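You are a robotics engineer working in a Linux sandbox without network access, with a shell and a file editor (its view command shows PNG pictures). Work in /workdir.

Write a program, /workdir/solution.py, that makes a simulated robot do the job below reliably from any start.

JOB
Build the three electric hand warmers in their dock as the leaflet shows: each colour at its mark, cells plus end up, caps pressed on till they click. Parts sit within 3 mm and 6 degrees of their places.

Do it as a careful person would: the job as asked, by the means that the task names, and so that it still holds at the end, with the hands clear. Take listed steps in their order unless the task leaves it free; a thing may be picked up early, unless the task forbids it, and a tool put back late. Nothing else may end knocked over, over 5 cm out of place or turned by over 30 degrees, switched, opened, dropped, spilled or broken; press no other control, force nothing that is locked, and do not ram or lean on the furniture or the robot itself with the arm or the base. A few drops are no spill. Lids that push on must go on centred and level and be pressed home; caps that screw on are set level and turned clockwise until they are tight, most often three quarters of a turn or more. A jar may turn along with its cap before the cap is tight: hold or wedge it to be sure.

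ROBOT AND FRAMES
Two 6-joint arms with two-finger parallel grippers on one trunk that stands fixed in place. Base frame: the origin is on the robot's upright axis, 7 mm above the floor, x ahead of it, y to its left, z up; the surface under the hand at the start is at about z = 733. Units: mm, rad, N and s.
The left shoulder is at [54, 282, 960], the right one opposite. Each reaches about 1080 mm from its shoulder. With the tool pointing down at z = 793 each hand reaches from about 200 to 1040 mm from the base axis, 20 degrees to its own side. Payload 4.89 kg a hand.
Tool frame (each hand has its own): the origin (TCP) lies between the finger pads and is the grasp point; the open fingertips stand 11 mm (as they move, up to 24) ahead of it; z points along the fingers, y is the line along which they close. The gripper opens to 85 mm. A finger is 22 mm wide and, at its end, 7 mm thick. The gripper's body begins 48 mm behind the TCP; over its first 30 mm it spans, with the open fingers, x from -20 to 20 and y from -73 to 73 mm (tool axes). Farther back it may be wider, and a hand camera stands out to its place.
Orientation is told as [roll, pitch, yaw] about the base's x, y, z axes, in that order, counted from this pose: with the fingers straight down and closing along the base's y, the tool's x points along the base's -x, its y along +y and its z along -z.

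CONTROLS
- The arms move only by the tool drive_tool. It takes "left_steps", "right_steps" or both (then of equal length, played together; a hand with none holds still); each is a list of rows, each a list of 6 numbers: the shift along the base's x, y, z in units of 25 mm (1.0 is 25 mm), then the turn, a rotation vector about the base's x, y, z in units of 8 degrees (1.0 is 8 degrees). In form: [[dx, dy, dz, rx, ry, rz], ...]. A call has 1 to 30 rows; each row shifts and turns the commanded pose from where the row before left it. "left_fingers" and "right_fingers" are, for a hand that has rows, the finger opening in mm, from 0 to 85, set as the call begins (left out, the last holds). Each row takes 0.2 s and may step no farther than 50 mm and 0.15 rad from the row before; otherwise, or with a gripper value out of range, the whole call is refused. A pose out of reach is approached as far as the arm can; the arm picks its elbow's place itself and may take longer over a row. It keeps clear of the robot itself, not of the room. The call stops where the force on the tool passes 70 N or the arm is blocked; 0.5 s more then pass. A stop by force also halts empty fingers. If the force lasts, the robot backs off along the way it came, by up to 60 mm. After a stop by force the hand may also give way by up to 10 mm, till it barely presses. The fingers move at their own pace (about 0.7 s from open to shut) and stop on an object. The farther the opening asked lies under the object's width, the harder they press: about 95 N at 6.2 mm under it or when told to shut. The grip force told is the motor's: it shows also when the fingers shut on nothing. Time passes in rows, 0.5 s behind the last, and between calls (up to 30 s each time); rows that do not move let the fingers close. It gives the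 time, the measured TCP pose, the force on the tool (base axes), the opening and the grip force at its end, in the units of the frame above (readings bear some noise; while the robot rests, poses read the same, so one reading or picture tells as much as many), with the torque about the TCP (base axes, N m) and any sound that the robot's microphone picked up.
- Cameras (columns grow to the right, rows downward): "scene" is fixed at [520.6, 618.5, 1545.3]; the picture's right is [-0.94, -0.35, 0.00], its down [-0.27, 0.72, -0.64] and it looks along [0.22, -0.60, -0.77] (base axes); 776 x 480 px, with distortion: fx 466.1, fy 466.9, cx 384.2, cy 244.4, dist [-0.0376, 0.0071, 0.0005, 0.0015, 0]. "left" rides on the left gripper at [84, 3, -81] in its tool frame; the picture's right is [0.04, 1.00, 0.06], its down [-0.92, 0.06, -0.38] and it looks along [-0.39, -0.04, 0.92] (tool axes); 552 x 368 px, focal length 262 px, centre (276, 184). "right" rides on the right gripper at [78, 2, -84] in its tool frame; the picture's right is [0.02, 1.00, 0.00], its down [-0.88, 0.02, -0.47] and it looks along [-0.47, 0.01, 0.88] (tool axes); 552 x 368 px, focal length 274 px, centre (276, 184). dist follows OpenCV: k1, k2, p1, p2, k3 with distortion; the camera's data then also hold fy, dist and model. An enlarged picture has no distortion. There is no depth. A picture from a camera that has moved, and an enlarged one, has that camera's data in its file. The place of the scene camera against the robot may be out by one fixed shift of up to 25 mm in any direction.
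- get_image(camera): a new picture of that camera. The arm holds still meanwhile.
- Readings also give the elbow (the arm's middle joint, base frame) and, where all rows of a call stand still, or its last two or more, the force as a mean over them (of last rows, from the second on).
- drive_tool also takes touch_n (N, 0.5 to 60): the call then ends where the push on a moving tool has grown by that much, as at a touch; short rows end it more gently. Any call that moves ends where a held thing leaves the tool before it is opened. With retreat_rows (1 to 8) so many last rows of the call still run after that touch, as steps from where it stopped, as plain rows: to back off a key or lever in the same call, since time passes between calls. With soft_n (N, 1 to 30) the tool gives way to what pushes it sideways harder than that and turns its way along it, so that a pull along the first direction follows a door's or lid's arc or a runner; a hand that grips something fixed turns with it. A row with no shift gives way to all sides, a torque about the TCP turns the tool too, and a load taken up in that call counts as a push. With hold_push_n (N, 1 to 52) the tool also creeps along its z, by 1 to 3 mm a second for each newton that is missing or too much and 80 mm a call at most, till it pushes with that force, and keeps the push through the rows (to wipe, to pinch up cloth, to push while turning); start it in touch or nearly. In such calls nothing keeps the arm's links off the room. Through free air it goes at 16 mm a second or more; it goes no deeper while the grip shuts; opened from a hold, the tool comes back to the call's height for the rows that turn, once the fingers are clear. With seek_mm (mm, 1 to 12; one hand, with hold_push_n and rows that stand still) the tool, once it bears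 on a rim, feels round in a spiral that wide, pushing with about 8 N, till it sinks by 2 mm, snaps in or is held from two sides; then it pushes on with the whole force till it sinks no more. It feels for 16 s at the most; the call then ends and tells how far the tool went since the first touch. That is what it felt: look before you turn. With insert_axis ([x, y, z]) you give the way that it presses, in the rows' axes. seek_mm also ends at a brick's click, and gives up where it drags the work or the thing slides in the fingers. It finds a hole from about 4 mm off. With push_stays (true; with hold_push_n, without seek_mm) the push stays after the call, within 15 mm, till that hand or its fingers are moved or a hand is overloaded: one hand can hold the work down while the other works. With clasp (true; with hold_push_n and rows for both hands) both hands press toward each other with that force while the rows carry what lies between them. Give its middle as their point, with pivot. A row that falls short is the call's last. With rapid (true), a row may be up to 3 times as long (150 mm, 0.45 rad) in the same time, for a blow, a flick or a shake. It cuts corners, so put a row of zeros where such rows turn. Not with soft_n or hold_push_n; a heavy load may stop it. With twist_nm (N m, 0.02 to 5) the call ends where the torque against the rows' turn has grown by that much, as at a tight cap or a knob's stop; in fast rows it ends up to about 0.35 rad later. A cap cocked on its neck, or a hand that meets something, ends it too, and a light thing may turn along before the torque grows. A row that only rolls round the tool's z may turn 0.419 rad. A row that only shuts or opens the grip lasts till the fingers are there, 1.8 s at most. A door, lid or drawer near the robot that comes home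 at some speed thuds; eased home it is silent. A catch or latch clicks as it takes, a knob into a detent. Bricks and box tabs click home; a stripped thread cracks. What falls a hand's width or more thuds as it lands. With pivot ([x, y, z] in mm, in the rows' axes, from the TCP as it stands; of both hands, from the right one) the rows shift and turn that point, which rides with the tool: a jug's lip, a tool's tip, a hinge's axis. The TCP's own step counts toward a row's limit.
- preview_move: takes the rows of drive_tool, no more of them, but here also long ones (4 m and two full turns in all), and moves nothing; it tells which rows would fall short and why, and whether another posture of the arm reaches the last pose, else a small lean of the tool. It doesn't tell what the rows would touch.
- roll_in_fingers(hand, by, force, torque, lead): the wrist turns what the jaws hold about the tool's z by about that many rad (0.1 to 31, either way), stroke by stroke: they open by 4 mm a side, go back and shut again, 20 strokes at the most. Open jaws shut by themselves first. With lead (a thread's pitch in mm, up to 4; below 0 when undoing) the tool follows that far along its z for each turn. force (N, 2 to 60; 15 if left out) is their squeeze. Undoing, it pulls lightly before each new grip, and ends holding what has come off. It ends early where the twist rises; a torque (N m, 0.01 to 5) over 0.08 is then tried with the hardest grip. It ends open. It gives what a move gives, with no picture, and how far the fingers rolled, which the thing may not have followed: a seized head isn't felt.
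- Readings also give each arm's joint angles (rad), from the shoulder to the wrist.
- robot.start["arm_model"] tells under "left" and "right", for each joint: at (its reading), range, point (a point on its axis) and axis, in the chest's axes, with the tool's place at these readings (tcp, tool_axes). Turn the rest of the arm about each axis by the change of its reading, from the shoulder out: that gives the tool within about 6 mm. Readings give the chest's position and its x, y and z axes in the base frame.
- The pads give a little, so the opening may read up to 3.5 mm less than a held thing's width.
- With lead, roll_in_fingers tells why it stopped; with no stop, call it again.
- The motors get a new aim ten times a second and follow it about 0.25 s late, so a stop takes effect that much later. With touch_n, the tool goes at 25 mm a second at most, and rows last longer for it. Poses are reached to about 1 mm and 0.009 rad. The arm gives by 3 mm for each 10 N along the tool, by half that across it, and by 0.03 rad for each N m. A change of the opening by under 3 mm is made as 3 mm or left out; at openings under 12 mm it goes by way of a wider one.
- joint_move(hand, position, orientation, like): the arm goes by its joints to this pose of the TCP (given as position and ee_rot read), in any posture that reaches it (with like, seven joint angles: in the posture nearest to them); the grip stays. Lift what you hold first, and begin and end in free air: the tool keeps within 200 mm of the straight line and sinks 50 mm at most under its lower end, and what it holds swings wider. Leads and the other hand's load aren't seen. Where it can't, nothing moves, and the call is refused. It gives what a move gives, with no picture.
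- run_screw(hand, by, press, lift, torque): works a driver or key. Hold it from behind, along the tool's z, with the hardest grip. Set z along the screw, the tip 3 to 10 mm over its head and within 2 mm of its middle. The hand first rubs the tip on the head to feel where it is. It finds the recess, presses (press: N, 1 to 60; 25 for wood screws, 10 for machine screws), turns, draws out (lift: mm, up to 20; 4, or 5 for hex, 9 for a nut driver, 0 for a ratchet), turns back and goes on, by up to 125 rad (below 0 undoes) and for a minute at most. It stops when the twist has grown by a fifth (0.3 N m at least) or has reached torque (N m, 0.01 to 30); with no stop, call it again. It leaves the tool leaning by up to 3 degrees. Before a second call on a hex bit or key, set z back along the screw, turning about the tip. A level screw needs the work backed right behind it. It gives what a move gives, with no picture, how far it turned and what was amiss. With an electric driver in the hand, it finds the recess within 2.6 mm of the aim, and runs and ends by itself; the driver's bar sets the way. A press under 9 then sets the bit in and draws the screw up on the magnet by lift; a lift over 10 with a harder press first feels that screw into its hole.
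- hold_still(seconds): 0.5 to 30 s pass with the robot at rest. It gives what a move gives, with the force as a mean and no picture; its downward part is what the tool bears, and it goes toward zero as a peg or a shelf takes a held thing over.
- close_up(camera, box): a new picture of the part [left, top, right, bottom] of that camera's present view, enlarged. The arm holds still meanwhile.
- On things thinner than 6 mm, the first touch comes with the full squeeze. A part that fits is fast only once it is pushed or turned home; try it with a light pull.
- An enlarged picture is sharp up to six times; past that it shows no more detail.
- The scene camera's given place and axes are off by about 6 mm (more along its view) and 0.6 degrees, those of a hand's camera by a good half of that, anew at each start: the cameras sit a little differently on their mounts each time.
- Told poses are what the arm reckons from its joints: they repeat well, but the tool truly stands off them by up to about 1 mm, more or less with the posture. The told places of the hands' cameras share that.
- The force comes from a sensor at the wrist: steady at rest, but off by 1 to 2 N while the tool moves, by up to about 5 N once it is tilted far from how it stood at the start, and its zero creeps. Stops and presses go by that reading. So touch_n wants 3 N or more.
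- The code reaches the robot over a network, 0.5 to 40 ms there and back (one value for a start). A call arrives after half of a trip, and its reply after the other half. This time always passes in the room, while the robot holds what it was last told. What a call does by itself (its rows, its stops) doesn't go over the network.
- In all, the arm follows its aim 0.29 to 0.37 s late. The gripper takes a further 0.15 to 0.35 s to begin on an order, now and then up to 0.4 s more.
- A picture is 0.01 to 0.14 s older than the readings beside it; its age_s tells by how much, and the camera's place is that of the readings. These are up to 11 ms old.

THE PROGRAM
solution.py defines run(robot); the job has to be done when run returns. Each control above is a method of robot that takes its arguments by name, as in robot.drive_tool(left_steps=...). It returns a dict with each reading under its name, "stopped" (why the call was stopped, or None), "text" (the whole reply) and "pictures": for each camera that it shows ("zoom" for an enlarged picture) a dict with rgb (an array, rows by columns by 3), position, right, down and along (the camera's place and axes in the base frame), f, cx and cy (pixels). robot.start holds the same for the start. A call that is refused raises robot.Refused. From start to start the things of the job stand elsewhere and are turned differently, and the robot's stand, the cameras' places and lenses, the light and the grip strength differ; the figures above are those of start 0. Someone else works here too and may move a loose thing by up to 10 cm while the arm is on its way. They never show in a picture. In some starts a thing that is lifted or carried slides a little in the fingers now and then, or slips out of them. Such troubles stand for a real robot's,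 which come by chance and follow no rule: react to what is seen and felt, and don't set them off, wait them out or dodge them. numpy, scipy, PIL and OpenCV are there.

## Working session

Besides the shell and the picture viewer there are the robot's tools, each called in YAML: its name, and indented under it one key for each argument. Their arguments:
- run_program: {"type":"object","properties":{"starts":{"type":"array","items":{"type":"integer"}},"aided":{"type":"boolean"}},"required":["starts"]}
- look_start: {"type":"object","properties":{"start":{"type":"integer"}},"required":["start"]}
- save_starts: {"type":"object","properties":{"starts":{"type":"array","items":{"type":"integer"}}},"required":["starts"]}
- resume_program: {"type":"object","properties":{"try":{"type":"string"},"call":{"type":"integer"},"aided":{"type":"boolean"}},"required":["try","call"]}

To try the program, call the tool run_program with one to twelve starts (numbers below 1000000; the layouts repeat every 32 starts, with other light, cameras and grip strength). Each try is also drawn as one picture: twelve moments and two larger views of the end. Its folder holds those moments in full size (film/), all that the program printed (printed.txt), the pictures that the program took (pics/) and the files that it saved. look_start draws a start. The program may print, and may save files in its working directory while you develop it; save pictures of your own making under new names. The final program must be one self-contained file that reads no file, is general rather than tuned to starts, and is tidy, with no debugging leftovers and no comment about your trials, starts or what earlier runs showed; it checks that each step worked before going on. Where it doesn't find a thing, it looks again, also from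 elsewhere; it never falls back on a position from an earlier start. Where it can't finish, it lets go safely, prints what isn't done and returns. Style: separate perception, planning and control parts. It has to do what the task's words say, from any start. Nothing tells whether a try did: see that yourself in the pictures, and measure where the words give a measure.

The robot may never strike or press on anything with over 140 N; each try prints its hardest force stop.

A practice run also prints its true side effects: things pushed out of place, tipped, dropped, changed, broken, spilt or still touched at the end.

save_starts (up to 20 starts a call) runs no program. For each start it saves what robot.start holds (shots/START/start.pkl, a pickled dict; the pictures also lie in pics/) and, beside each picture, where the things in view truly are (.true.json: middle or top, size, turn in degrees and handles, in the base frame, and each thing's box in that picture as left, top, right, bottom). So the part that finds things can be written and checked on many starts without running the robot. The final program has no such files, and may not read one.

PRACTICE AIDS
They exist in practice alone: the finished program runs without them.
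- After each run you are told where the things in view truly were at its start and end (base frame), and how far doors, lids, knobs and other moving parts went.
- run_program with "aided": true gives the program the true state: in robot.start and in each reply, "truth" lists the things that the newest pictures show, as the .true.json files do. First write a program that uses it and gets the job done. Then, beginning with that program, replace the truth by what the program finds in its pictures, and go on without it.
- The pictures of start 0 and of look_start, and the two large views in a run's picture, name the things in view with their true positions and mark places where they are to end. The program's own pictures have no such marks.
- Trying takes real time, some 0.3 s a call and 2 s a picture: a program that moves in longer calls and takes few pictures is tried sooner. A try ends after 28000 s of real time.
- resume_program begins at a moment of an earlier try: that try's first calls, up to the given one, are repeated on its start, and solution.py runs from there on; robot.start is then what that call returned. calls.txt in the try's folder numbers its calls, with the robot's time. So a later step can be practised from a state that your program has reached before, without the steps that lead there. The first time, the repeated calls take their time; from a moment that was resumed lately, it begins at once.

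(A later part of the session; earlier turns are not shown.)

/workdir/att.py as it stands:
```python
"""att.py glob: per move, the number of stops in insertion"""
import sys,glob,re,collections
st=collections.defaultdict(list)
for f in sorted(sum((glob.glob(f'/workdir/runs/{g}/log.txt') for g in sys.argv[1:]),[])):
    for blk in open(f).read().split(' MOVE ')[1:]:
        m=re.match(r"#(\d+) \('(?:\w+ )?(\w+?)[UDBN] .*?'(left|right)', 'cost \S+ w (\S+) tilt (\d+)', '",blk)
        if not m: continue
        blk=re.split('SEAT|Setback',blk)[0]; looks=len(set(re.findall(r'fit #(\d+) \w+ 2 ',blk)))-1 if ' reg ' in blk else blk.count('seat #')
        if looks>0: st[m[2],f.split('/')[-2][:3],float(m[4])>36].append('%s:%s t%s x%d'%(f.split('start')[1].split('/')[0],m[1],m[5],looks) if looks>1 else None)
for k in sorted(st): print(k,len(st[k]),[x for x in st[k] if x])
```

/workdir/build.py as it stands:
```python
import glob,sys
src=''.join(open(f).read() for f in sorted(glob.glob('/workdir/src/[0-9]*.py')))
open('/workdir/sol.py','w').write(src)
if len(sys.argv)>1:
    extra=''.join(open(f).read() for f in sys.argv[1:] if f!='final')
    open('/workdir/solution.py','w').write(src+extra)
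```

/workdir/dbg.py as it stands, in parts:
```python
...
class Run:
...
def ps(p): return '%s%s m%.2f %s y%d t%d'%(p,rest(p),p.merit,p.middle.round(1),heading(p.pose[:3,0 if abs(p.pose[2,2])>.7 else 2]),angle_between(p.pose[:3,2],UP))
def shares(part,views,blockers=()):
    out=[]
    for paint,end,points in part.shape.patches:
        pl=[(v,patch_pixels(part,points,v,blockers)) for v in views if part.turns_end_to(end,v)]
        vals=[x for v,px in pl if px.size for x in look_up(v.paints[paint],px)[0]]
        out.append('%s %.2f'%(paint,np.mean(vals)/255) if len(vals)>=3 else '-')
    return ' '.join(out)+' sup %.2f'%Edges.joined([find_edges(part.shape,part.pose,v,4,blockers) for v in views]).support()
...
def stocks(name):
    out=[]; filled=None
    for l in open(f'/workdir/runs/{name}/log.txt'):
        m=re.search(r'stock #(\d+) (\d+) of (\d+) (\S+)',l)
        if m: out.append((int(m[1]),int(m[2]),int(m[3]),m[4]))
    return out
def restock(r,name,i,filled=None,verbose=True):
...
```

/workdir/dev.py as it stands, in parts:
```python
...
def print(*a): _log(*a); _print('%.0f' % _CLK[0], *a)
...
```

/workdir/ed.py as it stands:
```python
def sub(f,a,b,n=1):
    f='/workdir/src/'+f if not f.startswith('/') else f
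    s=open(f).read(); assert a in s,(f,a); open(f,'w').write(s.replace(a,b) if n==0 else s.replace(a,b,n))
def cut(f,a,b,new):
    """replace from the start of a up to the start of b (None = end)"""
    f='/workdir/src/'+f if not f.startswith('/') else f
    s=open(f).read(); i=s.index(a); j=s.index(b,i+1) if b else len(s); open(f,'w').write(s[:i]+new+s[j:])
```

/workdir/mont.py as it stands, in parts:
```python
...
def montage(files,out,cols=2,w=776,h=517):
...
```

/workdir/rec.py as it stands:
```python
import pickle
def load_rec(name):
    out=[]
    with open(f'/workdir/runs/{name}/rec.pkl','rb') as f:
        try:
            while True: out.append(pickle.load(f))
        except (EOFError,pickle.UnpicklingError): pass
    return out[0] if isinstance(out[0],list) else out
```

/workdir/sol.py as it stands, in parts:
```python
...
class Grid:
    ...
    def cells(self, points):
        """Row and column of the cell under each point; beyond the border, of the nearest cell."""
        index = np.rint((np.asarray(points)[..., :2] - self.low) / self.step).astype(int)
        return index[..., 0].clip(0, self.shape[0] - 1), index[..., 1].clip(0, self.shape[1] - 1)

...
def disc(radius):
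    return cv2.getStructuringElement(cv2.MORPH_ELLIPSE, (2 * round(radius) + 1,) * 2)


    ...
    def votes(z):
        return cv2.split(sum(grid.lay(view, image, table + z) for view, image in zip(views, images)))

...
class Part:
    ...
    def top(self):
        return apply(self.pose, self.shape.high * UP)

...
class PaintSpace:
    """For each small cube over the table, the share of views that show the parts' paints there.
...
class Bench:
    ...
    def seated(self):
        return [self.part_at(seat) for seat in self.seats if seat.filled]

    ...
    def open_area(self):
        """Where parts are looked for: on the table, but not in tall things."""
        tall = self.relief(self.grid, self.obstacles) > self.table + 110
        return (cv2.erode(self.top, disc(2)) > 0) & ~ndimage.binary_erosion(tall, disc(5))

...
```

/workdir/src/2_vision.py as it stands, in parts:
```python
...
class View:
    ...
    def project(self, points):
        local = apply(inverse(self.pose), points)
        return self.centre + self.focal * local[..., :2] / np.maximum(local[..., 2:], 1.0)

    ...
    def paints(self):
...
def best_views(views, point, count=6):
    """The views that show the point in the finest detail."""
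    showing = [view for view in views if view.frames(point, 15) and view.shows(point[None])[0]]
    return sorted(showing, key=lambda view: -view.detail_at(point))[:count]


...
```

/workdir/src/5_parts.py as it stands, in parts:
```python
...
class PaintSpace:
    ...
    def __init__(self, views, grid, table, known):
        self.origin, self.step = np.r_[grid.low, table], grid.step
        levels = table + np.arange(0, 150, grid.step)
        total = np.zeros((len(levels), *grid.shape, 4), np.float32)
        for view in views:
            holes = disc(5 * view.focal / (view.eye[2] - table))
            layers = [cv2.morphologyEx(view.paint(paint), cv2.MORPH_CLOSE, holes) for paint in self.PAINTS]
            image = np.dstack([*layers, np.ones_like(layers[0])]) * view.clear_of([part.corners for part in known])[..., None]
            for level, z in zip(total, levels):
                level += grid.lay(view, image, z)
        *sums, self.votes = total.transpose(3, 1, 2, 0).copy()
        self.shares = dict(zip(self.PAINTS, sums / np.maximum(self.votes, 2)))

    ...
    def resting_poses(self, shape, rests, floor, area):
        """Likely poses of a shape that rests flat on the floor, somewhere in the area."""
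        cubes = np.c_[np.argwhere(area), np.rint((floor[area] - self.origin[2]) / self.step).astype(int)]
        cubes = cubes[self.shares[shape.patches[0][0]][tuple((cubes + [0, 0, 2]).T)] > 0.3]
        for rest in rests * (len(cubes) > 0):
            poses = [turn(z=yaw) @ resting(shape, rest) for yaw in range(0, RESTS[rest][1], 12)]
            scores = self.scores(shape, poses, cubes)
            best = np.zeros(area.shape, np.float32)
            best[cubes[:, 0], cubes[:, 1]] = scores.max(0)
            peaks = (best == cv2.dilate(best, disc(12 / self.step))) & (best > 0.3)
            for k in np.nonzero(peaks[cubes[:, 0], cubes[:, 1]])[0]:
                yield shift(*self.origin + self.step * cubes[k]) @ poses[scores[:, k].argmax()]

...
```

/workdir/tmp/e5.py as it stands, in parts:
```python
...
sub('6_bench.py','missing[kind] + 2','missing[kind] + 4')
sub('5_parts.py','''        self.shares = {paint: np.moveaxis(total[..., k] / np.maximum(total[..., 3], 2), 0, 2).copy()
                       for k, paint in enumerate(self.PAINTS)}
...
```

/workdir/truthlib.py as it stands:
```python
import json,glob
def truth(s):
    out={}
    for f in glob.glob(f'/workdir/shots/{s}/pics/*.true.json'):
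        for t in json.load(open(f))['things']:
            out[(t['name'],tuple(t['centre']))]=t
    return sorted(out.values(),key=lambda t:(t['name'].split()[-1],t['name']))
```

View /workdir/tmp/m.png

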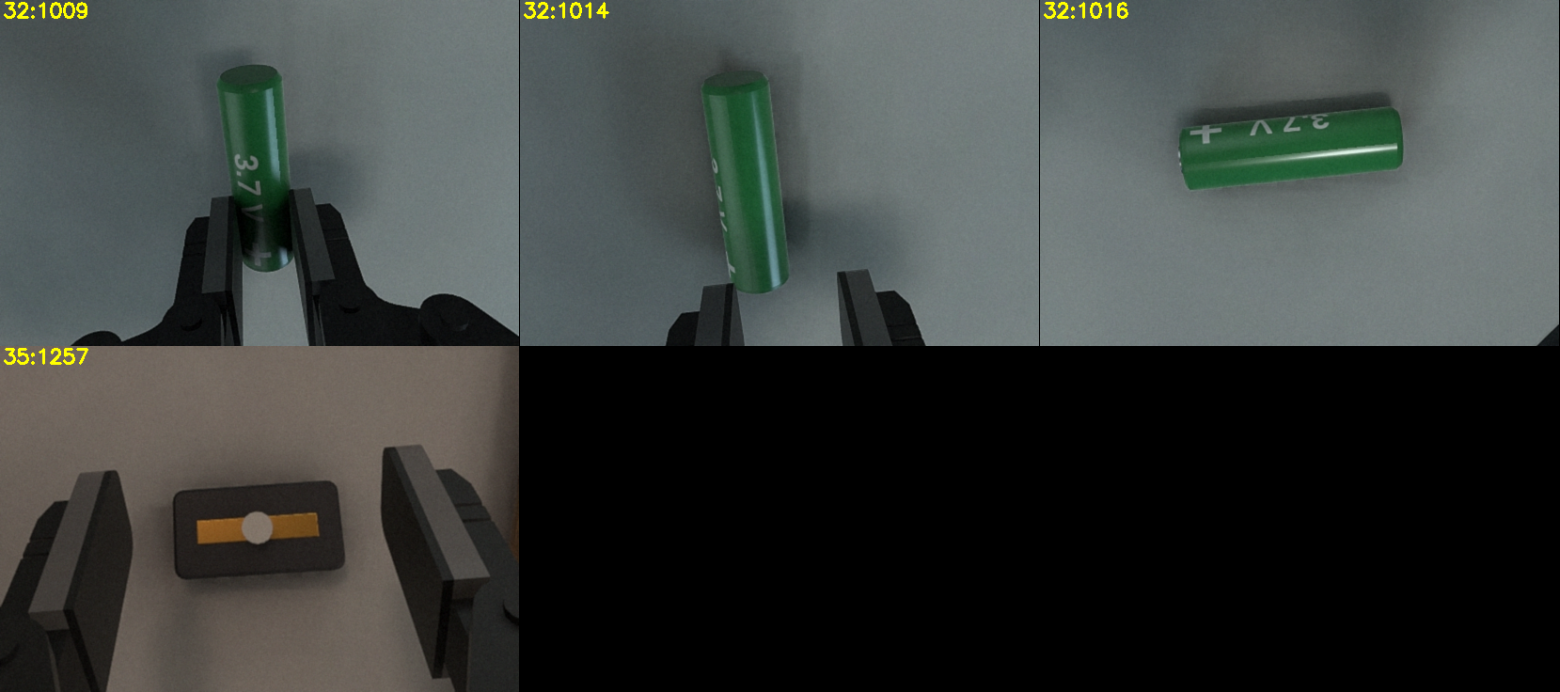

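```bash
cd /workdir && cat > tmp/t30.py <<'E'
from dbg import *
name='013_start35'; r=Run(name); print([s[0] for s in stocks(name)])
ims=[]
for i,s in enumerate(stocks(name)):
    if s[0] not in (634,828,985): continue
    b=r.bench; c=b.grid.cells([777.,-397]); print('area',b.open_area()[c],'top',b.top[c],[(o[:,:2].mean(0).round(),o[0,2]-b.table,len(o)) for o in b.obstacles if len(o)<1000])
    b=restock(r,name,i)
    sp=PaintSpace(r.ov,b.grid,b.table,b.seated()); print('dark',sp.shares['dark'][c][:5],sp.votes[c][:5], sp.shares['dark'][b.grid.cells([716.,-350])][:5])
    for v in best_views(r.ov,np.array([777.,-397,750]),3):
        p=v.project(np.array([777.,-397,750])); cr=lambda im:cv2.getRectSubPix(im,(150,100),(float(p[0]),float(p[1])))
        ims+= [cr(np.ascontiguousarray(v.rgb[...,::-1])),cr(np.dstack([v.paints['dark']]*3))]
montage(ims,'tmp/m.png',6,260,173)
E
./py tmp/t30.py; sed -n 1,120p src/2_vision.py
```

```text
[149, 318, 489, 634, 828, 985, 1109, 1227, 1348, 1473]
area True top 1 [(array([591., 314.]), np.float64(85.0), 189), (array([ 605., -233.]), np.float64(135.0), 52), (array([636., 207.]), np.float64(75.0), 178), (array([ 743., -343.]), np.float64(55.0), 426), (array([1049., -566.]), np.float64(65.0), 230), (array([1115., -388.]), np.float64(77.99995422363281), 78)]
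013_start35 3 resting_candidates 55 short 13 -> 12 of 13 10.2s | odd: ['cellU m0.69 [ 956.5 -273.3  782.3] y142 t0', 'cellU m0.68 [ 930.4 -225.6  782.6] y20 t0', 'purple capU m0.67 [635.  204.7 759.7] y38 t0'] | spare: ['capB m0.56 [ 531.1 -248.4  758.6] y-82 t90']
013_start35 3 askew_candidates 6 short 2 -> 13 of 13 5.7s | odd: ['cellU m0.69 [ 956.7 -273.3  782.4] y148 t0', 'cellU m0.67 [ 930.3 -225.5  782.6] y24 t0', 'purple capU m0.67 [635.  204.6 759.6] y38 t0'] | spare: ['bridgeD m0.41 [1114.1 -111.9  798.3] y103 t153']
dark [0.39 0.26 0.14 0.1  0.1 ] [9.28 9.   9.   9.   9.  ] [0.28 0.1  0.04 0.02 0.07]
area True top 1 [(array([ 603., -233.]), np.float64(155.0), 64), (array([1053., -557.]), np.float64(265.0), 69), (array([1166.,  485.]), np.float64(265.0), 370)]
013_start35 4 resting_candidates 28 short 12 -> 11 of 11 8.8s | odd: ['cellB m0.61 [ 946.9 -164.2  762.5] y108 t85'] | spare: ['capB m0.58 [ 531.4 -248.3  758.6] y-81 t90']
013_start35 4 askew_candidates 37 short 1 -> 11 of 11 4.6s | odd: ['cellB m0.65 [ 947.1 -164.   762.6] y109 t85'] | spare: []
dark [0.41 0.21 0.13 0.09 0.09] [10. 10. 10.  9.  9.] [0.19 0.08 0.02 0.03 0.11]
area True top 1 [(array([ 604., -233.]), np.float64(165.0), 62), (array([1059., -557.]), np.float64(265.0), 84), (array([1166.,  484.]), np.float64(265.0), 377), (array([1221.,  229.]), np.float64(35.0), 47)]
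013_start35 5 resting_candidates 26 short 9 -> 8 of 8 7.2s | odd: ['cellB m0.74 [ 936.  -232.   760.3] y-136 t89', 'cellB m0.71 [ 947.5 -163.7  762.4] y109 t85', 'purple capU m0.66 [634.8 204.4 760. ] y38 t0'] | spare: ['capB m0.57 [ 532.4 -247.6  759. ] y-83 t89']
dark [0.37 0.22 0.16 0.09 0.08] [9.78 9.19 9.   9.   9.  ] [0.2  0.05 0.03 0.03 0.16]


# ======================================================================================
# Perception: pictures, and fitting shapes to their edges
# ======================================================================================

HUES = {"pink": (322, 372), "teal": (145, 205), "purple": (245, 315), "tint": (105, 376), "green": (65, 150),
        "wood": (19, 50)}
SWELL = 0.15  # by about so much glare and blur make outlines look too wide or too narrow


def ramp(value, low, high):
    return np.clip((value - low) / (high - low), 0, 1)


def told_pose(picture):
    pose = shift(*picture["position"])
    left, _, right = np.linalg.svd(np.c_[picture["right"], picture["down"], picture["along"]])
    pose[:3, :3] = left @ right
    return pose


def look_up(image, pixels):
    """The image's values at an array of (column, row) places with two leading axes."""
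    return cv2.remap(image, pixels.astype(np.float32), None, cv2.INTER_LINEAR, borderMode=cv2.BORDER_REPLICATE)


class Camera:
    """A camera: its lens, where it sits on the tool, and its colour cast."""

    def __init__(self, picture, tool):
        self.told_mount = inverse(tool) @ told_pose(picture)
        self.mount = self.told_mount.copy()
        self.focal = picture["f"]
        self.centre = np.array([picture["cx"], picture["cy"]])
        self.frame = np.array(picture["rgb"].shape[1::-1])
        pixels = picture["rgb"].reshape(-1, 3) + 1.0
        grey = np.median(pixels[pixels.sum(1) >= np.median(pixels.sum(1))], 0)
        self.gains = grey.mean() / grey


class View:
    """One picture, with the pose of the tool that carried its camera."""

    def __init__(self, picture, camera, opening=None):
        self.rgb = np.ascontiguousarray(picture["rgb"], np.uint8)
        self.camera = camera
        self.focal = picture["f"]
        self.centre = np.array([picture["cx"], picture["cy"]]) - 0.5
        self.frame = np.array(self.rgb.shape[1::-1])
        self.tool = told_pose(picture) @ inverse(camera.told_mount)
        self.opening = opening
        self.gripper = [] if opening is None else [(self.tool, *box) for box in gripper_boxes(opening)]

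    def tones(self):
        """Lightness and two colour differences, weighted so that edges count alike in each."""
        roots = 16 * np.sqrt(self.rgb.astype(np.float32) + 4)
        tones = cv2.transform(roots, np.array([[0.58, 0.58, 0.58], [1.8, -1.8, 0], [0.9, 0.9, -1.8]]))
        return np.dstack([cv2.GaussianBlur(tones[..., 0], (0, 0), 0.7), cv2.GaussianBlur(tones[..., 1:], (0, 0), 1.1)])

    @property
    def pose(self):
        return self.tool @ self.camera.mount

    @property
    def eye(self):
        return self.pose[:3, 3]

    def moved(self, change):
        view = copy.copy(self)
        view.tool = change @ self.tool
        view.gripper = [(view.tool, low, high) for _, low, high in self.gripper]
        return view

    def project(self, points):
        local = apply(inverse(self.pose), points)
        return self.centre + self.focal * local[..., :2] / np.maximum(local[..., 2:], 1.0)

    def rays(self, pixels):
        flat = (np.atleast_2d(pixels) - self.centre) / self.focal
        return unit(np.c_[flat, np.ones(len(flat))] @ self.pose[:3, :3].T)

    def on_level(self, pixels, z):
        rays = self.rays(pixels)
        return self.eye + rays * (z - self.eye[2]) / np.minimum(rays[:, 2:], -0.05)

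    def detail_at(self, point):
        """Pixels for each mm."""
        return self.focal / np.linalg.norm(self.eye - point)

    def frames(self, points, margin=4):
        pixels = self.project(points)
        return ((pixels > margin) & (pixels < self.frame - 1 - margin)).all(-1)

    def shows(self, points, blockers=()):
        """Which points are in the picture and behind neither the gripper nor a box (pose, low, high)."""
        seen = self.frames(points)
        boxes = [*self.gripper, *blockers]
        if boxes and seen.any():
            poses, lows, highs = (np.array(column, float) for column in zip(*boxes))
            starts = (points[seen] - poses[:, None, :3, 3]) @ poses[:, :3, :3]
            ways = unit(self.eye - points[seen]) @ poses[:, :3, :3] + 1e-9
            first, second = (lows[:, None] - starts) / ways, (highs[:, None] - starts) / ways
            enters, leaves = np.minimum(first, second).max(2), np.maximum(first, second).min(2)
            seen[seen] = ~(np.maximum(enters, 0.8) < leaves).any(0)
        return seen

    def clear_of(self, things=()):
        """An image that is 1 except on the gripper and on the things, which are given by their corners."""
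        mask = np.ones(self.rgb.shape[:2], np.uint8)
        gripper = [apply(pose, box_corners(np.subtract(low, 2), np.add(high, 2))) for pose, low, high in self.gripper]
        for corners in [*gripper, *things]:
            cv2.fillConvexPoly(mask, cv2.convexHull(self.project(corners).clip(-5000, 5000).round().astype(np.int32)), 0)
        return mask

    def paints(self):
        rgb = cv2.GaussianBlur((self.rgb * self.camera.gains).astype(np.float32), (0, 0), 0.6)
        hue, saturation, value = cv2.split(cv2.cvtColor(rgb, cv2.COLOR_RGB2HSV))
```

View /workdir/tmp/m.png

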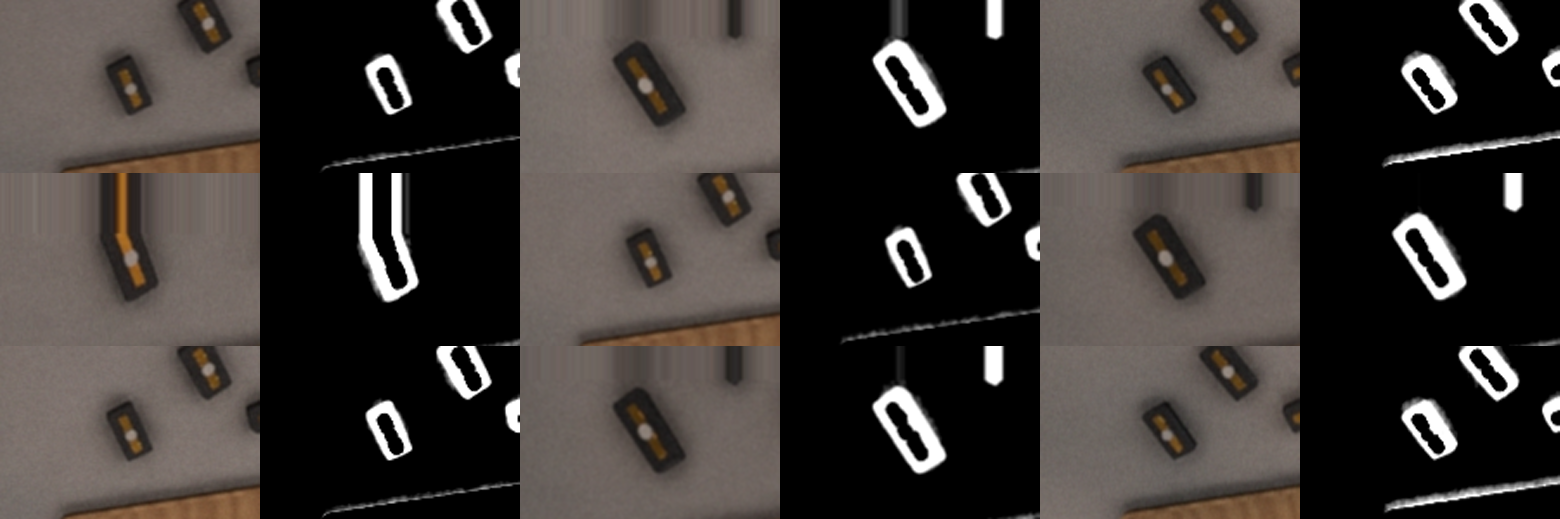

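```bash
cd /workdir && python3 - <<'E'
from ed import *
sub('5_parts.py','''        cubes = cubes[self.shares[shape.patches[0][0]][tuple((cubes + [0, 0, 2]).T)] > 0.3]
''','''        nearby = ndimage.uniform_filter(self.shares[shape.patches[0][0]], (5, 5, 1))
        cubes = cubes[nearby[tuple((cubes + [0, 0, 2]).T)] > 0.3]
''')
sub('5_parts.py','holes = disc(5 * view.focal','holes = disc(6 * view.focal')
E
cat > tmp/t31.py <<'E'
from dbg import *
for name in sys.argv[1:]:
    r=Run(name)
    for i,s in enumerate(stocks(name)):
        t=time.time(); b=restock(r,name,i,verbose=False); n=sum(not q.filled for q in b.seats)
        odd=[ps(p) for p in b.loose if p.merit<.64 or (p.merit<.8 and p.kind=='bridge')]
        if odd or len(b.loose)!=n or i==0: print(name,i,s[:3],len(b.loose),'of',n,'%.0fs'%(time.time()-t),odd,flush=True)
    del r,b
E
(timeout 560 ./py tmp/t31.py 013_start35 013_start40 > tmp/o1.txt 2>&1 &) ; sleep 3; timeout 560 ./py tmp/t31.py 013_start36 012_start5 012_start6 012_start7 011_start1 011_start2 > tmp/o2.txt 2>&1; sleep 5; cat tmp/o1.txt tmp/o2.txt
```

```text
013_start35 0 (149, 18, 18) 18 of 18 33s []
013_start36 0 (126, 18, 18) 18 of 18 25s []
012_start5 0 (138, 18, 18) 18 of 18 12s []
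012_start6 0 (114, 18, 18) 18 of 18 10s ['bridgeU m0.78 [ 737.3 -273.4  749.5] y77 t1', 'bridgeU m0.76 [ 747.5 -367.7  747.1] y23 t0']
012_start6 1 (288, 13, 13) 13 of 13 9s ['bridgeU m0.78 [ 737.5 -273.1  749.2] y77 t1', 'bridgeU m0.75 [ 747.7 -367.6  746.4] y23 t0']
012_start7 0 (117, 18, 18) 18 of 18 10s []
011_start1 0 (112, 18, 18) 18 of 18 11s []
011_start2 0 (112, 18, 18) 18 of 18 17s ['teal capU m0.63 [601.6 372.1 749. ] y117 t1']
```

```bash
cd /workdir && sleep 60; cat tmp/o1.txt; pgrep -fa t31; python3 build.py dev.py && python3 -c "import solution" && rm -rf runs/010_*/pics runs/011_*/pics
```

```text
013_start35 0 (149, 18, 18) 18 of 18 33s []
```

run_program:
  starts: [5,12,13,14,15,16]

```text
start 5: the program ran to its end; ended at 1029 s after 772 calls; force stops 0; side effects: none; picture: runs/017_start5/film.png
truly, at the start (base frame, mm): pink heater core middle [734.0, 346.0, 779.0], turned 28.0 degrees; pink metal shell middle [916.0, 207.0, 769.0], turned -8.0 degrees; rechargeable cell middle [938.0, -258.0, 780.0], turned 106.0 degrees; rechargeable cell middle [958.0, -281.0, 780.0], turned 13.0 degrees; contact bridge middle [781.0, -308.0, 756.0], turned 119.0 degrees; teal heater core middle [812.0, 191.0, 779.0], turned 103.0 degrees; teal metal shell middle [846.0, 340.0, 769.0], turned -130.0 degrees; rechargeable cell middle [1005.0, -361.0, 774.0], turned -125.0 degrees; rechargeable cell middle [817.0, -205.0, 780.0], turned 168.0 degrees; contact bridge middle [827.0, -401.0, 756.0], turned 166.0 degrees; purple heater core middle [911.0, 361.0, 779.0], turned 161.0 degrees; purple metal shell middle [846.0, 273.0, 769.0], turned -114.0 degrees; rechargeable cell middle [912.0, -282.0, 780.0], turned -149.0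 degrees; rechargeable cell middle [906.0, -379.0, 780.0], turned -41.0 degrees; contact bridge middle [735.0, -384.0, 750.0], turned -116.0 degrees; pink warmer cap middle [727.0, 189.0, 765.0], turned 11.0 degrees
truly, at the end (base frame, mm): pink heater core middle [855.0, 76.0, 787.0], turned -95.0 degrees; pink metal shell middle [855.0, 76.0, 791.0], turned 85.0 degrees; teal heater core middle [847.0, -5.0, 787.0], turned 85.0 degrees; teal metal shell middle [848.0, -5.0, 791.0], turned -95.0 degrees; purple heater core middle [840.0, -85.0, 787.0], turned 85.0 degrees; purple metal shell middle [840.0, -85.0, 791.0], turned 85.0 degrees; pink warmer cap middle [855.0, 76.0, 828.0], turned -95.0 degrees; teal warmer cap middle [847.0, -5.0, 828.0], turned 85.0 degrees; purple warmer cap middle [840.0, -85.0, 828.0], turned 85.0 degrees
582 Setback: the cap of the purple warmer is not in its place.
691 Setback: the purple cap does not go into its place.
782 Setback: the bridge of the purple warmer is not in its place.
881 Setback: no bridge is to be found where it can be taken.
1029 All three warmers are built.
calls 773 pics 334

start 12: the program ran to its end; ended at 892 s after 683 calls; force stops 0; side effects: none; picture: runs/017_start12/film.png
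truly, at the start (base frame, mm): pink heater core middle [882.0, 360.0, 769.0], turned -141.0 degrees; pink metal shell middle [805.0, 262.0, 759.0], turned 153.0 degrees; rechargeable cell middle [892.0, -222.0, 770.0], turned -48.0 degrees; rechargeable cell middle [867.0, -282.0, 770.0], turned 94.0 degrees; contact bridge middle [722.0, -280.0, 744.0], turned 18.0 degrees; teal heater core middle [915.0, 287.0, 769.0], turned 170.0 degrees; teal metal shell middle [810.0, 408.0, 759.0], turned 180.0 degrees; rechargeable cell middle [851.0, -367.0, 770.0], turned 24.0 degrees; rechargeable cell middle [789.0, -199.0, 770.0], turned -94.0 degrees; contact bridge middle [603.0, -265.0, 738.0], turned 155.0 degrees; purple heater core middle [885.0, 438.0, 769.0], turned 154.0 degrees; purple metal shell middle [779.0, 333.0, 759.0], turned -56.0 degrees; rechargeable cell middle [772.0, -299.0, 770.0], turned -39.0 degrees; rechargeable cell middle [829.0, -320.0, 770.0], turned 64.0 degrees; contact bridge middle [611.0, -363.0, 738.0], turned 42.0 degrees; pink warmer cap middle [610.0, 438.0, 748.0], turned 22.0 degrees
truly, at the end (base frame, mm): pink heater core middle [781.0, 105.0, 778.0], turned 131.0 degrees; pink metal shell middle [781.0, 104.0, 782.0], turned 131.0 degrees; rechargeable cell middle [831.0, 46.0, 793.0], turned -31.0 degrees; rechargeable cell middle [774.0, 113.0, 793.0], turned 109.0 degrees; teal heater core middle [838.0, 38.0, 778.0], turned 131.0 degrees; teal metal shell middle [838.0, 38.0, 782.0], turned 131.0 degrees; rechargeable cell middle [903.0, -36.0, 793.0], turned 40.0 degrees; rechargeable cell middle [888.0, -19.0, 793.0], turned -103.0 degrees; purple heater core middle [895.0, -27.0, 778.0], turned -49.0 degrees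; purple metal shell middle [896.0, -28.0, 782.0], turned -49.0 degrees; pink warmer cap middle [781.0, 105.0, 823.0], turned -49.0 degrees; teal warmer cap middle [838.0, 38.0, 823.0], turned 131.0 degrees; purple warmer cap middle [895.0, -27.0, 823.0], turned 131.0 degrees; glue stick middle [600.0, 574.0, 779.0], turned 41.0 degrees
166 Setback: the purple core slipped out of the fingers.
278 Setback: the purple core slipped out of the fingers.
892 All three warmers are built.
calls 684 pics 318

start 13: the program ran to its end; ended at 688 s after 498 calls; force stops 0; side effects: none; picture: runs/017_start13/film.png
truly, at the start (base frame, mm): pink heater core middle [853.0, 431.0, 783.0], turned 43.0 degrees; pink metal shell middle [816.0, 542.0, 773.0], turned 31.0 degrees; rechargeable cell middle [937.0, -16.0, 781.0], turned -50.0 degrees; rechargeable cell middle [932.0, -136.0, 781.0], turned 59.0 degrees; contact bridge middle [656.0, -129.0, 750.0], turned -105.0 degrees; teal heater core middle [740.0, 366.0, 780.0], turned -2.0 degrees; teal metal shell middle [744.0, 508.0, 771.0], turned -83.0 degrees; rechargeable cell middle [1041.0, -202.0, 775.0], turned -8.0 degrees; rechargeable cell middle [860.0, -42.0, 781.0], turned 107.0 degrees; contact bridge middle [738.0, -245.0, 750.0], turned 17.0 degrees; purple heater core middle [842.0, 336.0, 780.0], turned 179.0 degrees; purple metal shell middle [750.0, 451.0, 771.0], turned -35.0 degrees; rechargeable cell middle [882.0, -123.0, 781.0], turned -137.0 degrees; rechargeable cell middle [883.0, -242.0, 781.0], turned 45.0 degrees; contact bridge middle [824.0, -236.0, 756.0], turned -132.0 degrees; pink warmer cap middle [480.0, 372.0, 760.0], turned 13.0 degrees
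truly, at the end (base frame, mm): pink heater core middle [819.0, 221.0, 788.0], turned -79.0 degrees; pink metal shell middle [819.0, 220.0, 792.0], turned -79.0 degrees; teal heater core middle [834.0, 140.0, 788.0], turned -79.0 degrees; teal metal shell middle [835.0, 140.0, 792.0], turned 101.0 degrees; rechargeable cell middle [848.0, 70.0, 802.0], turned 69.0 degrees; contact bridge middle [835.0, 140.0, 833.0], turned -80.0 degrees; purple heater core middle [850.0, 59.0, 788.0], turned 101.0 degrees; purple metal shell middle [850.0, 59.0, 792.0], turned -79.0 degrees; contact bridge middle [850.0, 59.0, 833.0], turned 101.0 degrees; pink warmer cap middle [819.0, 221.0, 830.0], turned -79.0 degrees; teal warmer cap middle [834.0, 140.0, 830.0], turned 101.0 degrees; purple warmer cap middle [850.0, 59.0, 830.0], turned -79.0 degrees; warmer parts tray middle [754.0, 426.0, 748.0], turned -83.0 degrees
530 Setback: the teal cap is no longer where it was.
688 All three warmers are built.
calls 499 pics 205

start 14: the program ran to its end; ended at 620 s after 436 calls; force stops 0; side effects: none; picture: runs/017_start14/film.png
truly, at the start (base frame, mm): pink heater core middle [893.0, 237.0, 771.0], turned -158.0 degrees; pink metal shell middle [885.0, 343.0, 761.0], turned -126.0 degrees; rechargeable cell middle [909.0, -295.0, 771.0], turned 125.0 degrees; rechargeable cell middle [894.0, -367.0, 771.0], turned 12.0 degrees; contact bridge middle [649.0, -203.0, 740.0], turned -9.0 degrees; teal heater core middle [1004.0, 168.0, 773.0], turned -89.0 degrees; teal metal shell middle [822.0, 238.0, 761.0], turned -71.0 degrees; rechargeable cell middle [949.0, -414.0, 765.0], turned -171.0 degrees; rechargeable cell middle [877.0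, -306.0, 771.0], turned 83.0 degrees; contact bridge middle [625.0, -412.0, 740.0], turned -12.0 degrees; purple heater core middle [974.0, 267.0, 771.0], turned -130.0 degrees; purple metal shell middle [946.0, 344.0, 761.0], turned -152.0 degrees; rechargeable cell middle [845.0, -333.0, 771.0], turned -11.0 degrees; rechargeable cell middle [764.0, -385.0, 771.0], turned 96.0 degrees; contact bridge middle [684.0, -264.0, 740.0], turned -180.0 degrees; pink warmer cap middle [810.0, 165.0, 756.0], turned 163.0 degrees
truly, at the end (base frame, mm): pink heater core middle [934.0, 7.0, 778.0], turned -142.0 degrees; pink metal shell middle [934.0, 7.0, 782.0], turned -142.0 degrees; teal heater core middle [868.0, -44.0, 778.0], turned -142.0 degrees; teal metal shell middle [868.0, -44.0, 782.0], turned -142.0 degrees; purple heater core middle [802.0, -95.0, 778.0], turned -142.0 degrees; purple metal shell middle [802.0, -95.0, 782.0], turned -142.0 degrees; pink warmer cap middle [934.0, 7.0, 820.0], turned 38.0 degrees; teal warmer cap middle [868.0, -44.0, 820.0], turned -142.0 degrees; purple warmer cap middle [802.0, -95.0, 820.0], turned -142.0 degrees
620 All three warmers are built.
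calls 437 pics 156

start 15: the program ran to its end; ended at 651 s after 467 calls; force stops 0; side effects: none; picture: runs/017_start15/film.png
truly, at the start (base frame, mm): pink heater core middle [949.0, 134.0, 771.0], turned 93.0 degrees; pink metal shell middle [865.0, 83.0, 761.0], turned 105.0 degrees; rechargeable cell middle [901.0, -395.0, 771.0], turned -136.0 degrees; rechargeable cell middle [898.0, -441.0, 771.0], turned -49.0 degrees; contact bridge middle [613.0, -387.0, 741.0], turned 99.0 degrees; teal heater core middle [1029.0, 49.0, 773.0], turned 120.0 degrees; teal metal shell middle [903.0, 167.0, 761.0], turned -105.0 degrees; rechargeable cell middle [851.0, -609.0, 765.0], turned -26.0 degrees; rechargeable cell middle [882.0, -365.0, 771.0], turned -173.0 degrees; contact bridge middle [661.0, -460.0, 741.0], turned 133.0 degrees; purple heater core middle [989.0, 160.0, 771.0], turned -57.0 degrees; purple metal shell middle [944.0, 235.0, 761.0], turned 36.0 degrees; rechargeable cell middle [797.0, -421.0, 771.0], turned -105.0 degrees; rechargeable cell middle [864.0, -503.0, 771.0], turned -74.0 degrees; contact bridge middle [598.0, -533.0, 741.0], turned -28.0 degrees; pink warmer cap middle [834.0, 192.0, 757.0], turned -59.0 degrees
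truly, at the end (base frame, mm): pink heater core middle [893.0, -101.0, 778.0], turned 86.0 degrees; pink metal shell middle [893.0, -101.0, 782.0], turned 86.0 degrees; rechargeable cell middle [888.0, -170.0, 792.0], turned -11.0 degrees; rechargeable cell middle [883.0, -251.0, 792.0], turned 42.0 degrees; contact bridge middle [882.0, -261.0, 822.0], turned 85.0 degrees; teal heater core middle [887.0, -181.0, 778.0], turned 86.0 degrees; teal metal shell middle [887.0, -181.0, 782.0], turned -94.0 degrees; rechargeable cell middle [892.0, -112.0, 792.0], turned 138.0 degrees; rechargeable cell middle [881.0, -271.0, 792.0], turned -148.0 degrees; contact bridge middle [887.0, -181.0, 822.0], turned -93.0 degrees; purple heater core middle [882.0, -261.0, 778.0], turned 86.0 degrees; purple metal shell middle [882.0, -261.0, 782.0], turned 86.0 degrees; rechargeable cell middle [887.0, -191.0, 792.0], turned -83.0 degrees; rechargeable cell middle [894.0, -91.0, 792.0], turned -50.0 degrees; pink warmer cap middle [893.0, -101.0, 819.0], turned -94.0 degrees; teal warmer cap middle [887.0, -181.0, 819.0], turned 86.0 degrees
651 All three warmers are built.
calls 468 pics 184

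start 16: the program ran to its end; ended at 582 s after 415 calls; force stops 0; side effects: none; picture: runs/017_start16/film.png
truly, at the start (base frame, mm): pink heater core middle [975.0, 349.0, 767.0], turned 84.0 degrees; pink metal shell middle [895.0, 326.0, 758.0], turned -126.0 degrees; rechargeable cell middle [954.0, -237.0, 762.0], turned 28.0 degrees; rechargeable cell middle [886.0, -328.0, 768.0], turned 30.0 degrees; contact bridge middle [638.0, -256.0, 738.0], turned 32.0 degrees; teal heater core middle [877.0, 198.0, 767.0], turned 72.0 degrees; teal metal shell middle [828.0, 263.0, 758.0], turned 25.0 degrees; rechargeable cell middle [938.0, -451.0, 762.0], turned 30.0 degrees; rechargeable cell middle [835.0, -216.0, 768.0], turned 42.0 degrees; contact bridge middle [729.0, -329.0, 744.0], turned -2.0 degrees; purple heater core middle [972.0, 287.0, 767.0], turned 149.0 degrees; purple metal shell middle [901.0, 254.0, 758.0], turned -43.0 degrees; rechargeable cell middle [819.0, -341.0, 768.0], turned -25.0 degrees; rechargeable cell middle [855.0, -375.0, 768.0], turned 130.0 degrees; contact bridge middle [670.0, -361.0, 738.0], turned -94.0 degrees; pink warmer cap middle [640.0, 356.0, 747.0], turned -88.0 degrees
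truly, at the end (base frame, mm): pink heater core middle [895.0, 48.0, 775.0], turned 63.0 degrees; pink metal shell middle [895.0, 48.0, 778.0], turned -117.0 degrees; contact bridge middle [895.0, 48.0, 818.0], turned 63.0 degrees; teal heater core middle [858.0, -24.0, 775.0], turned 63.0 degrees; teal metal shell middle [858.0, -24.0, 778.0], turned 63.0 degrees; rechargeable cell middle [853.0, -34.0, 788.0], turned 97.0 degrees; purple heater core middle [822.0, -95.0, 775.0], turned 63.0 degrees; purple metal shell middle [822.0, -95.0, 778.0], turned -117.0 degrees; pink warmer cap middle [895.0, 48.0, 816.0], turned -117.0 degrees; teal warmer cap middle [858.0, -24.0, 816.0], turned 63.0 degrees; purple warmer cap middle [822.0, -95.0, 816.0], turned 63.0 degrees
582 All three warmers are built.
calls 416 pics 165
```

```bash
cd /workdir && ./py att.py '017*'; grep -n "DRAG" runs/017_*/log.txt | cut -c1-200; ./lg 017_start5 520 1030 175 | grep -v " reg " | awk '!($2=="fit" && $3==p) {print} {p=$3}' | head -70
```

```text
('bridge', '017', False) 9 []
('bridge', '017', True) 10 []
('cap', '017', False) 10 []
('cap', '017', True) 9 []
('cell', '017', False) 36 []
('core', '017', False) 8 []
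('core', '017', True) 10 []
('shell', '017', False) 10 []
('shell', '017', True) 8 []
runs/017_start5/log.txt:198: 449.5 DRAG #344 ('bridgeU m0.93 [ 735.5 -384.4  750.3] y-116 t0', array([-44.5,  -6.8,   0. ]), 'right', 'tilt 0') cpu 0.1
runs/017_start5/log.txt:296: 881.4 DRAG #659 None cpu 0.0
 520.9 #390 r [851.4 -3. 869.2] F [-1.5 -1.2 27. ] op 11.5 0.1 ['heard: snap']
 522.5 fit #393 cap 2 m0.77 d [ 0.1 0.2 -0.2] [0.7 0.3 0.5]
 522.5 SEAT [ 0.2 -0.1 -0.2]
 522.5 MOVE #393 ('pink capU m0.97 [727.3 188.6 763.3] y10 t0', 'left', 'cost 1.9 w 28.5 tilt 0', 'cap of the pink warmer') cpu 0.3
 530.4 fit #396 cap 1 m0.98 d [-0. 0.3 0.4] [0.1 0.2 0.5]
 539.8 fit #402 cap 2 m0.83 d [-0.5 0.9 0.9] [ 0.3 -0.3 0.2]
 548.0 fit #409 cap 2 m0.92 d [ 0.3 -0.1 1.1] [ 0.7 -0.2 -0.3]
 548.0 SEAT [ 0.3 -0.1 1.4]
 553.9 #412 l [854.4 75.8 869.6] F [-0.2 0.4 1.1] op 11.5 0.1 ["row 4 touch
 560.0 #417 l [855. 75.6 868.1] F [-4.8 1.7 28.1] op 11.5 0.5 ['heard: snap']
 561.7 fit #420 cap 2 m0.85 d [ 0.2 -0. 0.1] [ 0.2 0.8 -0.9]
 561.7 SEAT [ 0.4 -0.1 0.1]
 561.7 MOVE #420 ('purple capU m0.87 [754.6 272.2 763.2] y71 t1', 'left', 'cost 3.3 w 48.8 tilt 16', 'cap of the purple warmer') cpu 0.1
 564.1 fit #422 cap 1 m0.93 d [ 0.6 -0.2 0.3] [ 0.1 -0. 0.1]
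 574.5 fit #428 cap 2 m0.77 d [-0.8 -0.3 1.2] [0.2 0.5 0.1]
 579.4 #431 l [838.8 -84.6 849. ] F [-0.1 -0.1 0.4] op 48.8 19.9 ["row 4 touch
 582.5 fit #435 cap 2 m0.44 d [0. 0.9 0.4] [ 0.1 0.1 -0.2]
 582.5 Setback: the cap of the purple warmer is not in its place.
 642.2 resting_candidates 1 cpu 1.4
 642.2 askew_candidates 24 cpu 4.4
 669.1 stock #502 1 of 1 111111111111111110 
 674.8 fit #505 bridge 2 m0.95 d [ 0.1 -0. 1.7] [0. 0.1 0. ]
 674.8 SEAT [ 0.1 -0. 1.7]
 674.8 MOVE #505 ('purple capU m0.96 [841.5 -84.2 840.4] y84 t14', 'right', 'cost 3.1 w 48.8 tilt 16', 'cap of the purple warmer') cpu 0.1
 678.6 fit #507 cap 1 m0.91 d [-0.1 0.3 -0.1] [-0.1 -0.1 0.2]
 685.2 fit #513 cap 2 m0.92 d [ 0.2 -0.7 -0.8] [ 0.1 1. -0. ]
 689.7 #516 r [837. -84.1 869.5] F [ 0.2 -0.1 0. ] op 48.8 19.6 ["row 3 touch
 691.1 Setback: the purple cap does not go into its place.
 700.6 #520 r [599.1 74.7 778.3] F [0.6 0.5 1.7] op 48.8 19.3 ["row 11 touch
 763.6 resting_candidates 5 cpu 1.7
 772.1 stock #581 1 of 1 111111111111111110 
 782.1 fit #585 bridge 2 m0.33 d [-0.3 0.1 -1.1] [ 0.1 -0.3 -0.2]
 782.1 Setback: the bridge of the purple warmer is not in its place.
 841.1 resting_candidates 8 cpu 2.9
 850.9 askew_candidates 49 cpu 4.0
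 881.4 stock #659 2 of 2 111111111111110110 
 881.4 MOVE #659 None cpu 1.1
 881.4 DRAG #659 None cpu 0.0
 881.4 Setback: no bridge is to be found where it can be taken.
 942.4 resting_candidates 8 cpu 2.9
 952.1 askew_candidates 51 cpu 4.0
 966.8 stock #727 2 of 2 111111111111110110 
 966.8 MOVE #727 ('bridgeU m0.94 [833.3 -83.8 830.3] y84 t40', 'right', 'cost 11.1 w 43.0 tilt 8', 'bridge of the purple warmer') cpu 0.6
 971.9 fit #729 bridge 1 m0.95 d [-0.1 -0.3 0.1] [-0. 0.1 0. ]
 978.7 fit #735 bridge 2 m0.85 d [-0.4 -0.6 -0.7] [0. 0.4 0. ]
 985.7 fit #742 bridge 2 m0.88 d [0.3 0.8 0.5] [ 0.1 0.4 -0.1]
 985.7 SEAT [0.3 0.8 0.5]
 985.7 MOVE #742 ('purple capU m0.96 [601.4 76.2 758.2] y135 t0', 'right', 'cost 1.4 w 28.5 tilt 0', 'cap of the purple warmer') cpu 0.2
 988.5 fit #744 cap 1 m0.92 d [-0.4 0.1 0.4] [ 0.3 0.2 -0. ]
 998.7 fit #750 cap 2 m0.91 d [ 0.5 -1.1 -0.3] [ 0. 0.1 -0.3]
1003.9 #753 r [840.3 -84.7 846.3] F [ 0.2 0.7 -0.4] op 28.3 19.3 ["row 6 touch
1007.0 fit #757 cap 2 m0.89 d [0.2 0.5 0.5] [-1. -0.3 0.4]
1007.0 SEAT [0.1 0.3 1.1]
1012.9 #760 r [840.1 -85.7 870. ] F [0.1 0.3 1.1] op 11.5 0.0 ["row 4 touch
1021.5 #767 r [840.1 -85.4 868.4] F [-8. -2.9 42.7] op 12.4 2.0 ['heard: snap']
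1023.2 fit #770 cap 2 m0.84 d [-0.1 0.1 0. ] [0.7 0.9 0.2]
1023.2 SEAT [ 0.1 -0. 0. ]
1028.7 All three warmers are built.
```

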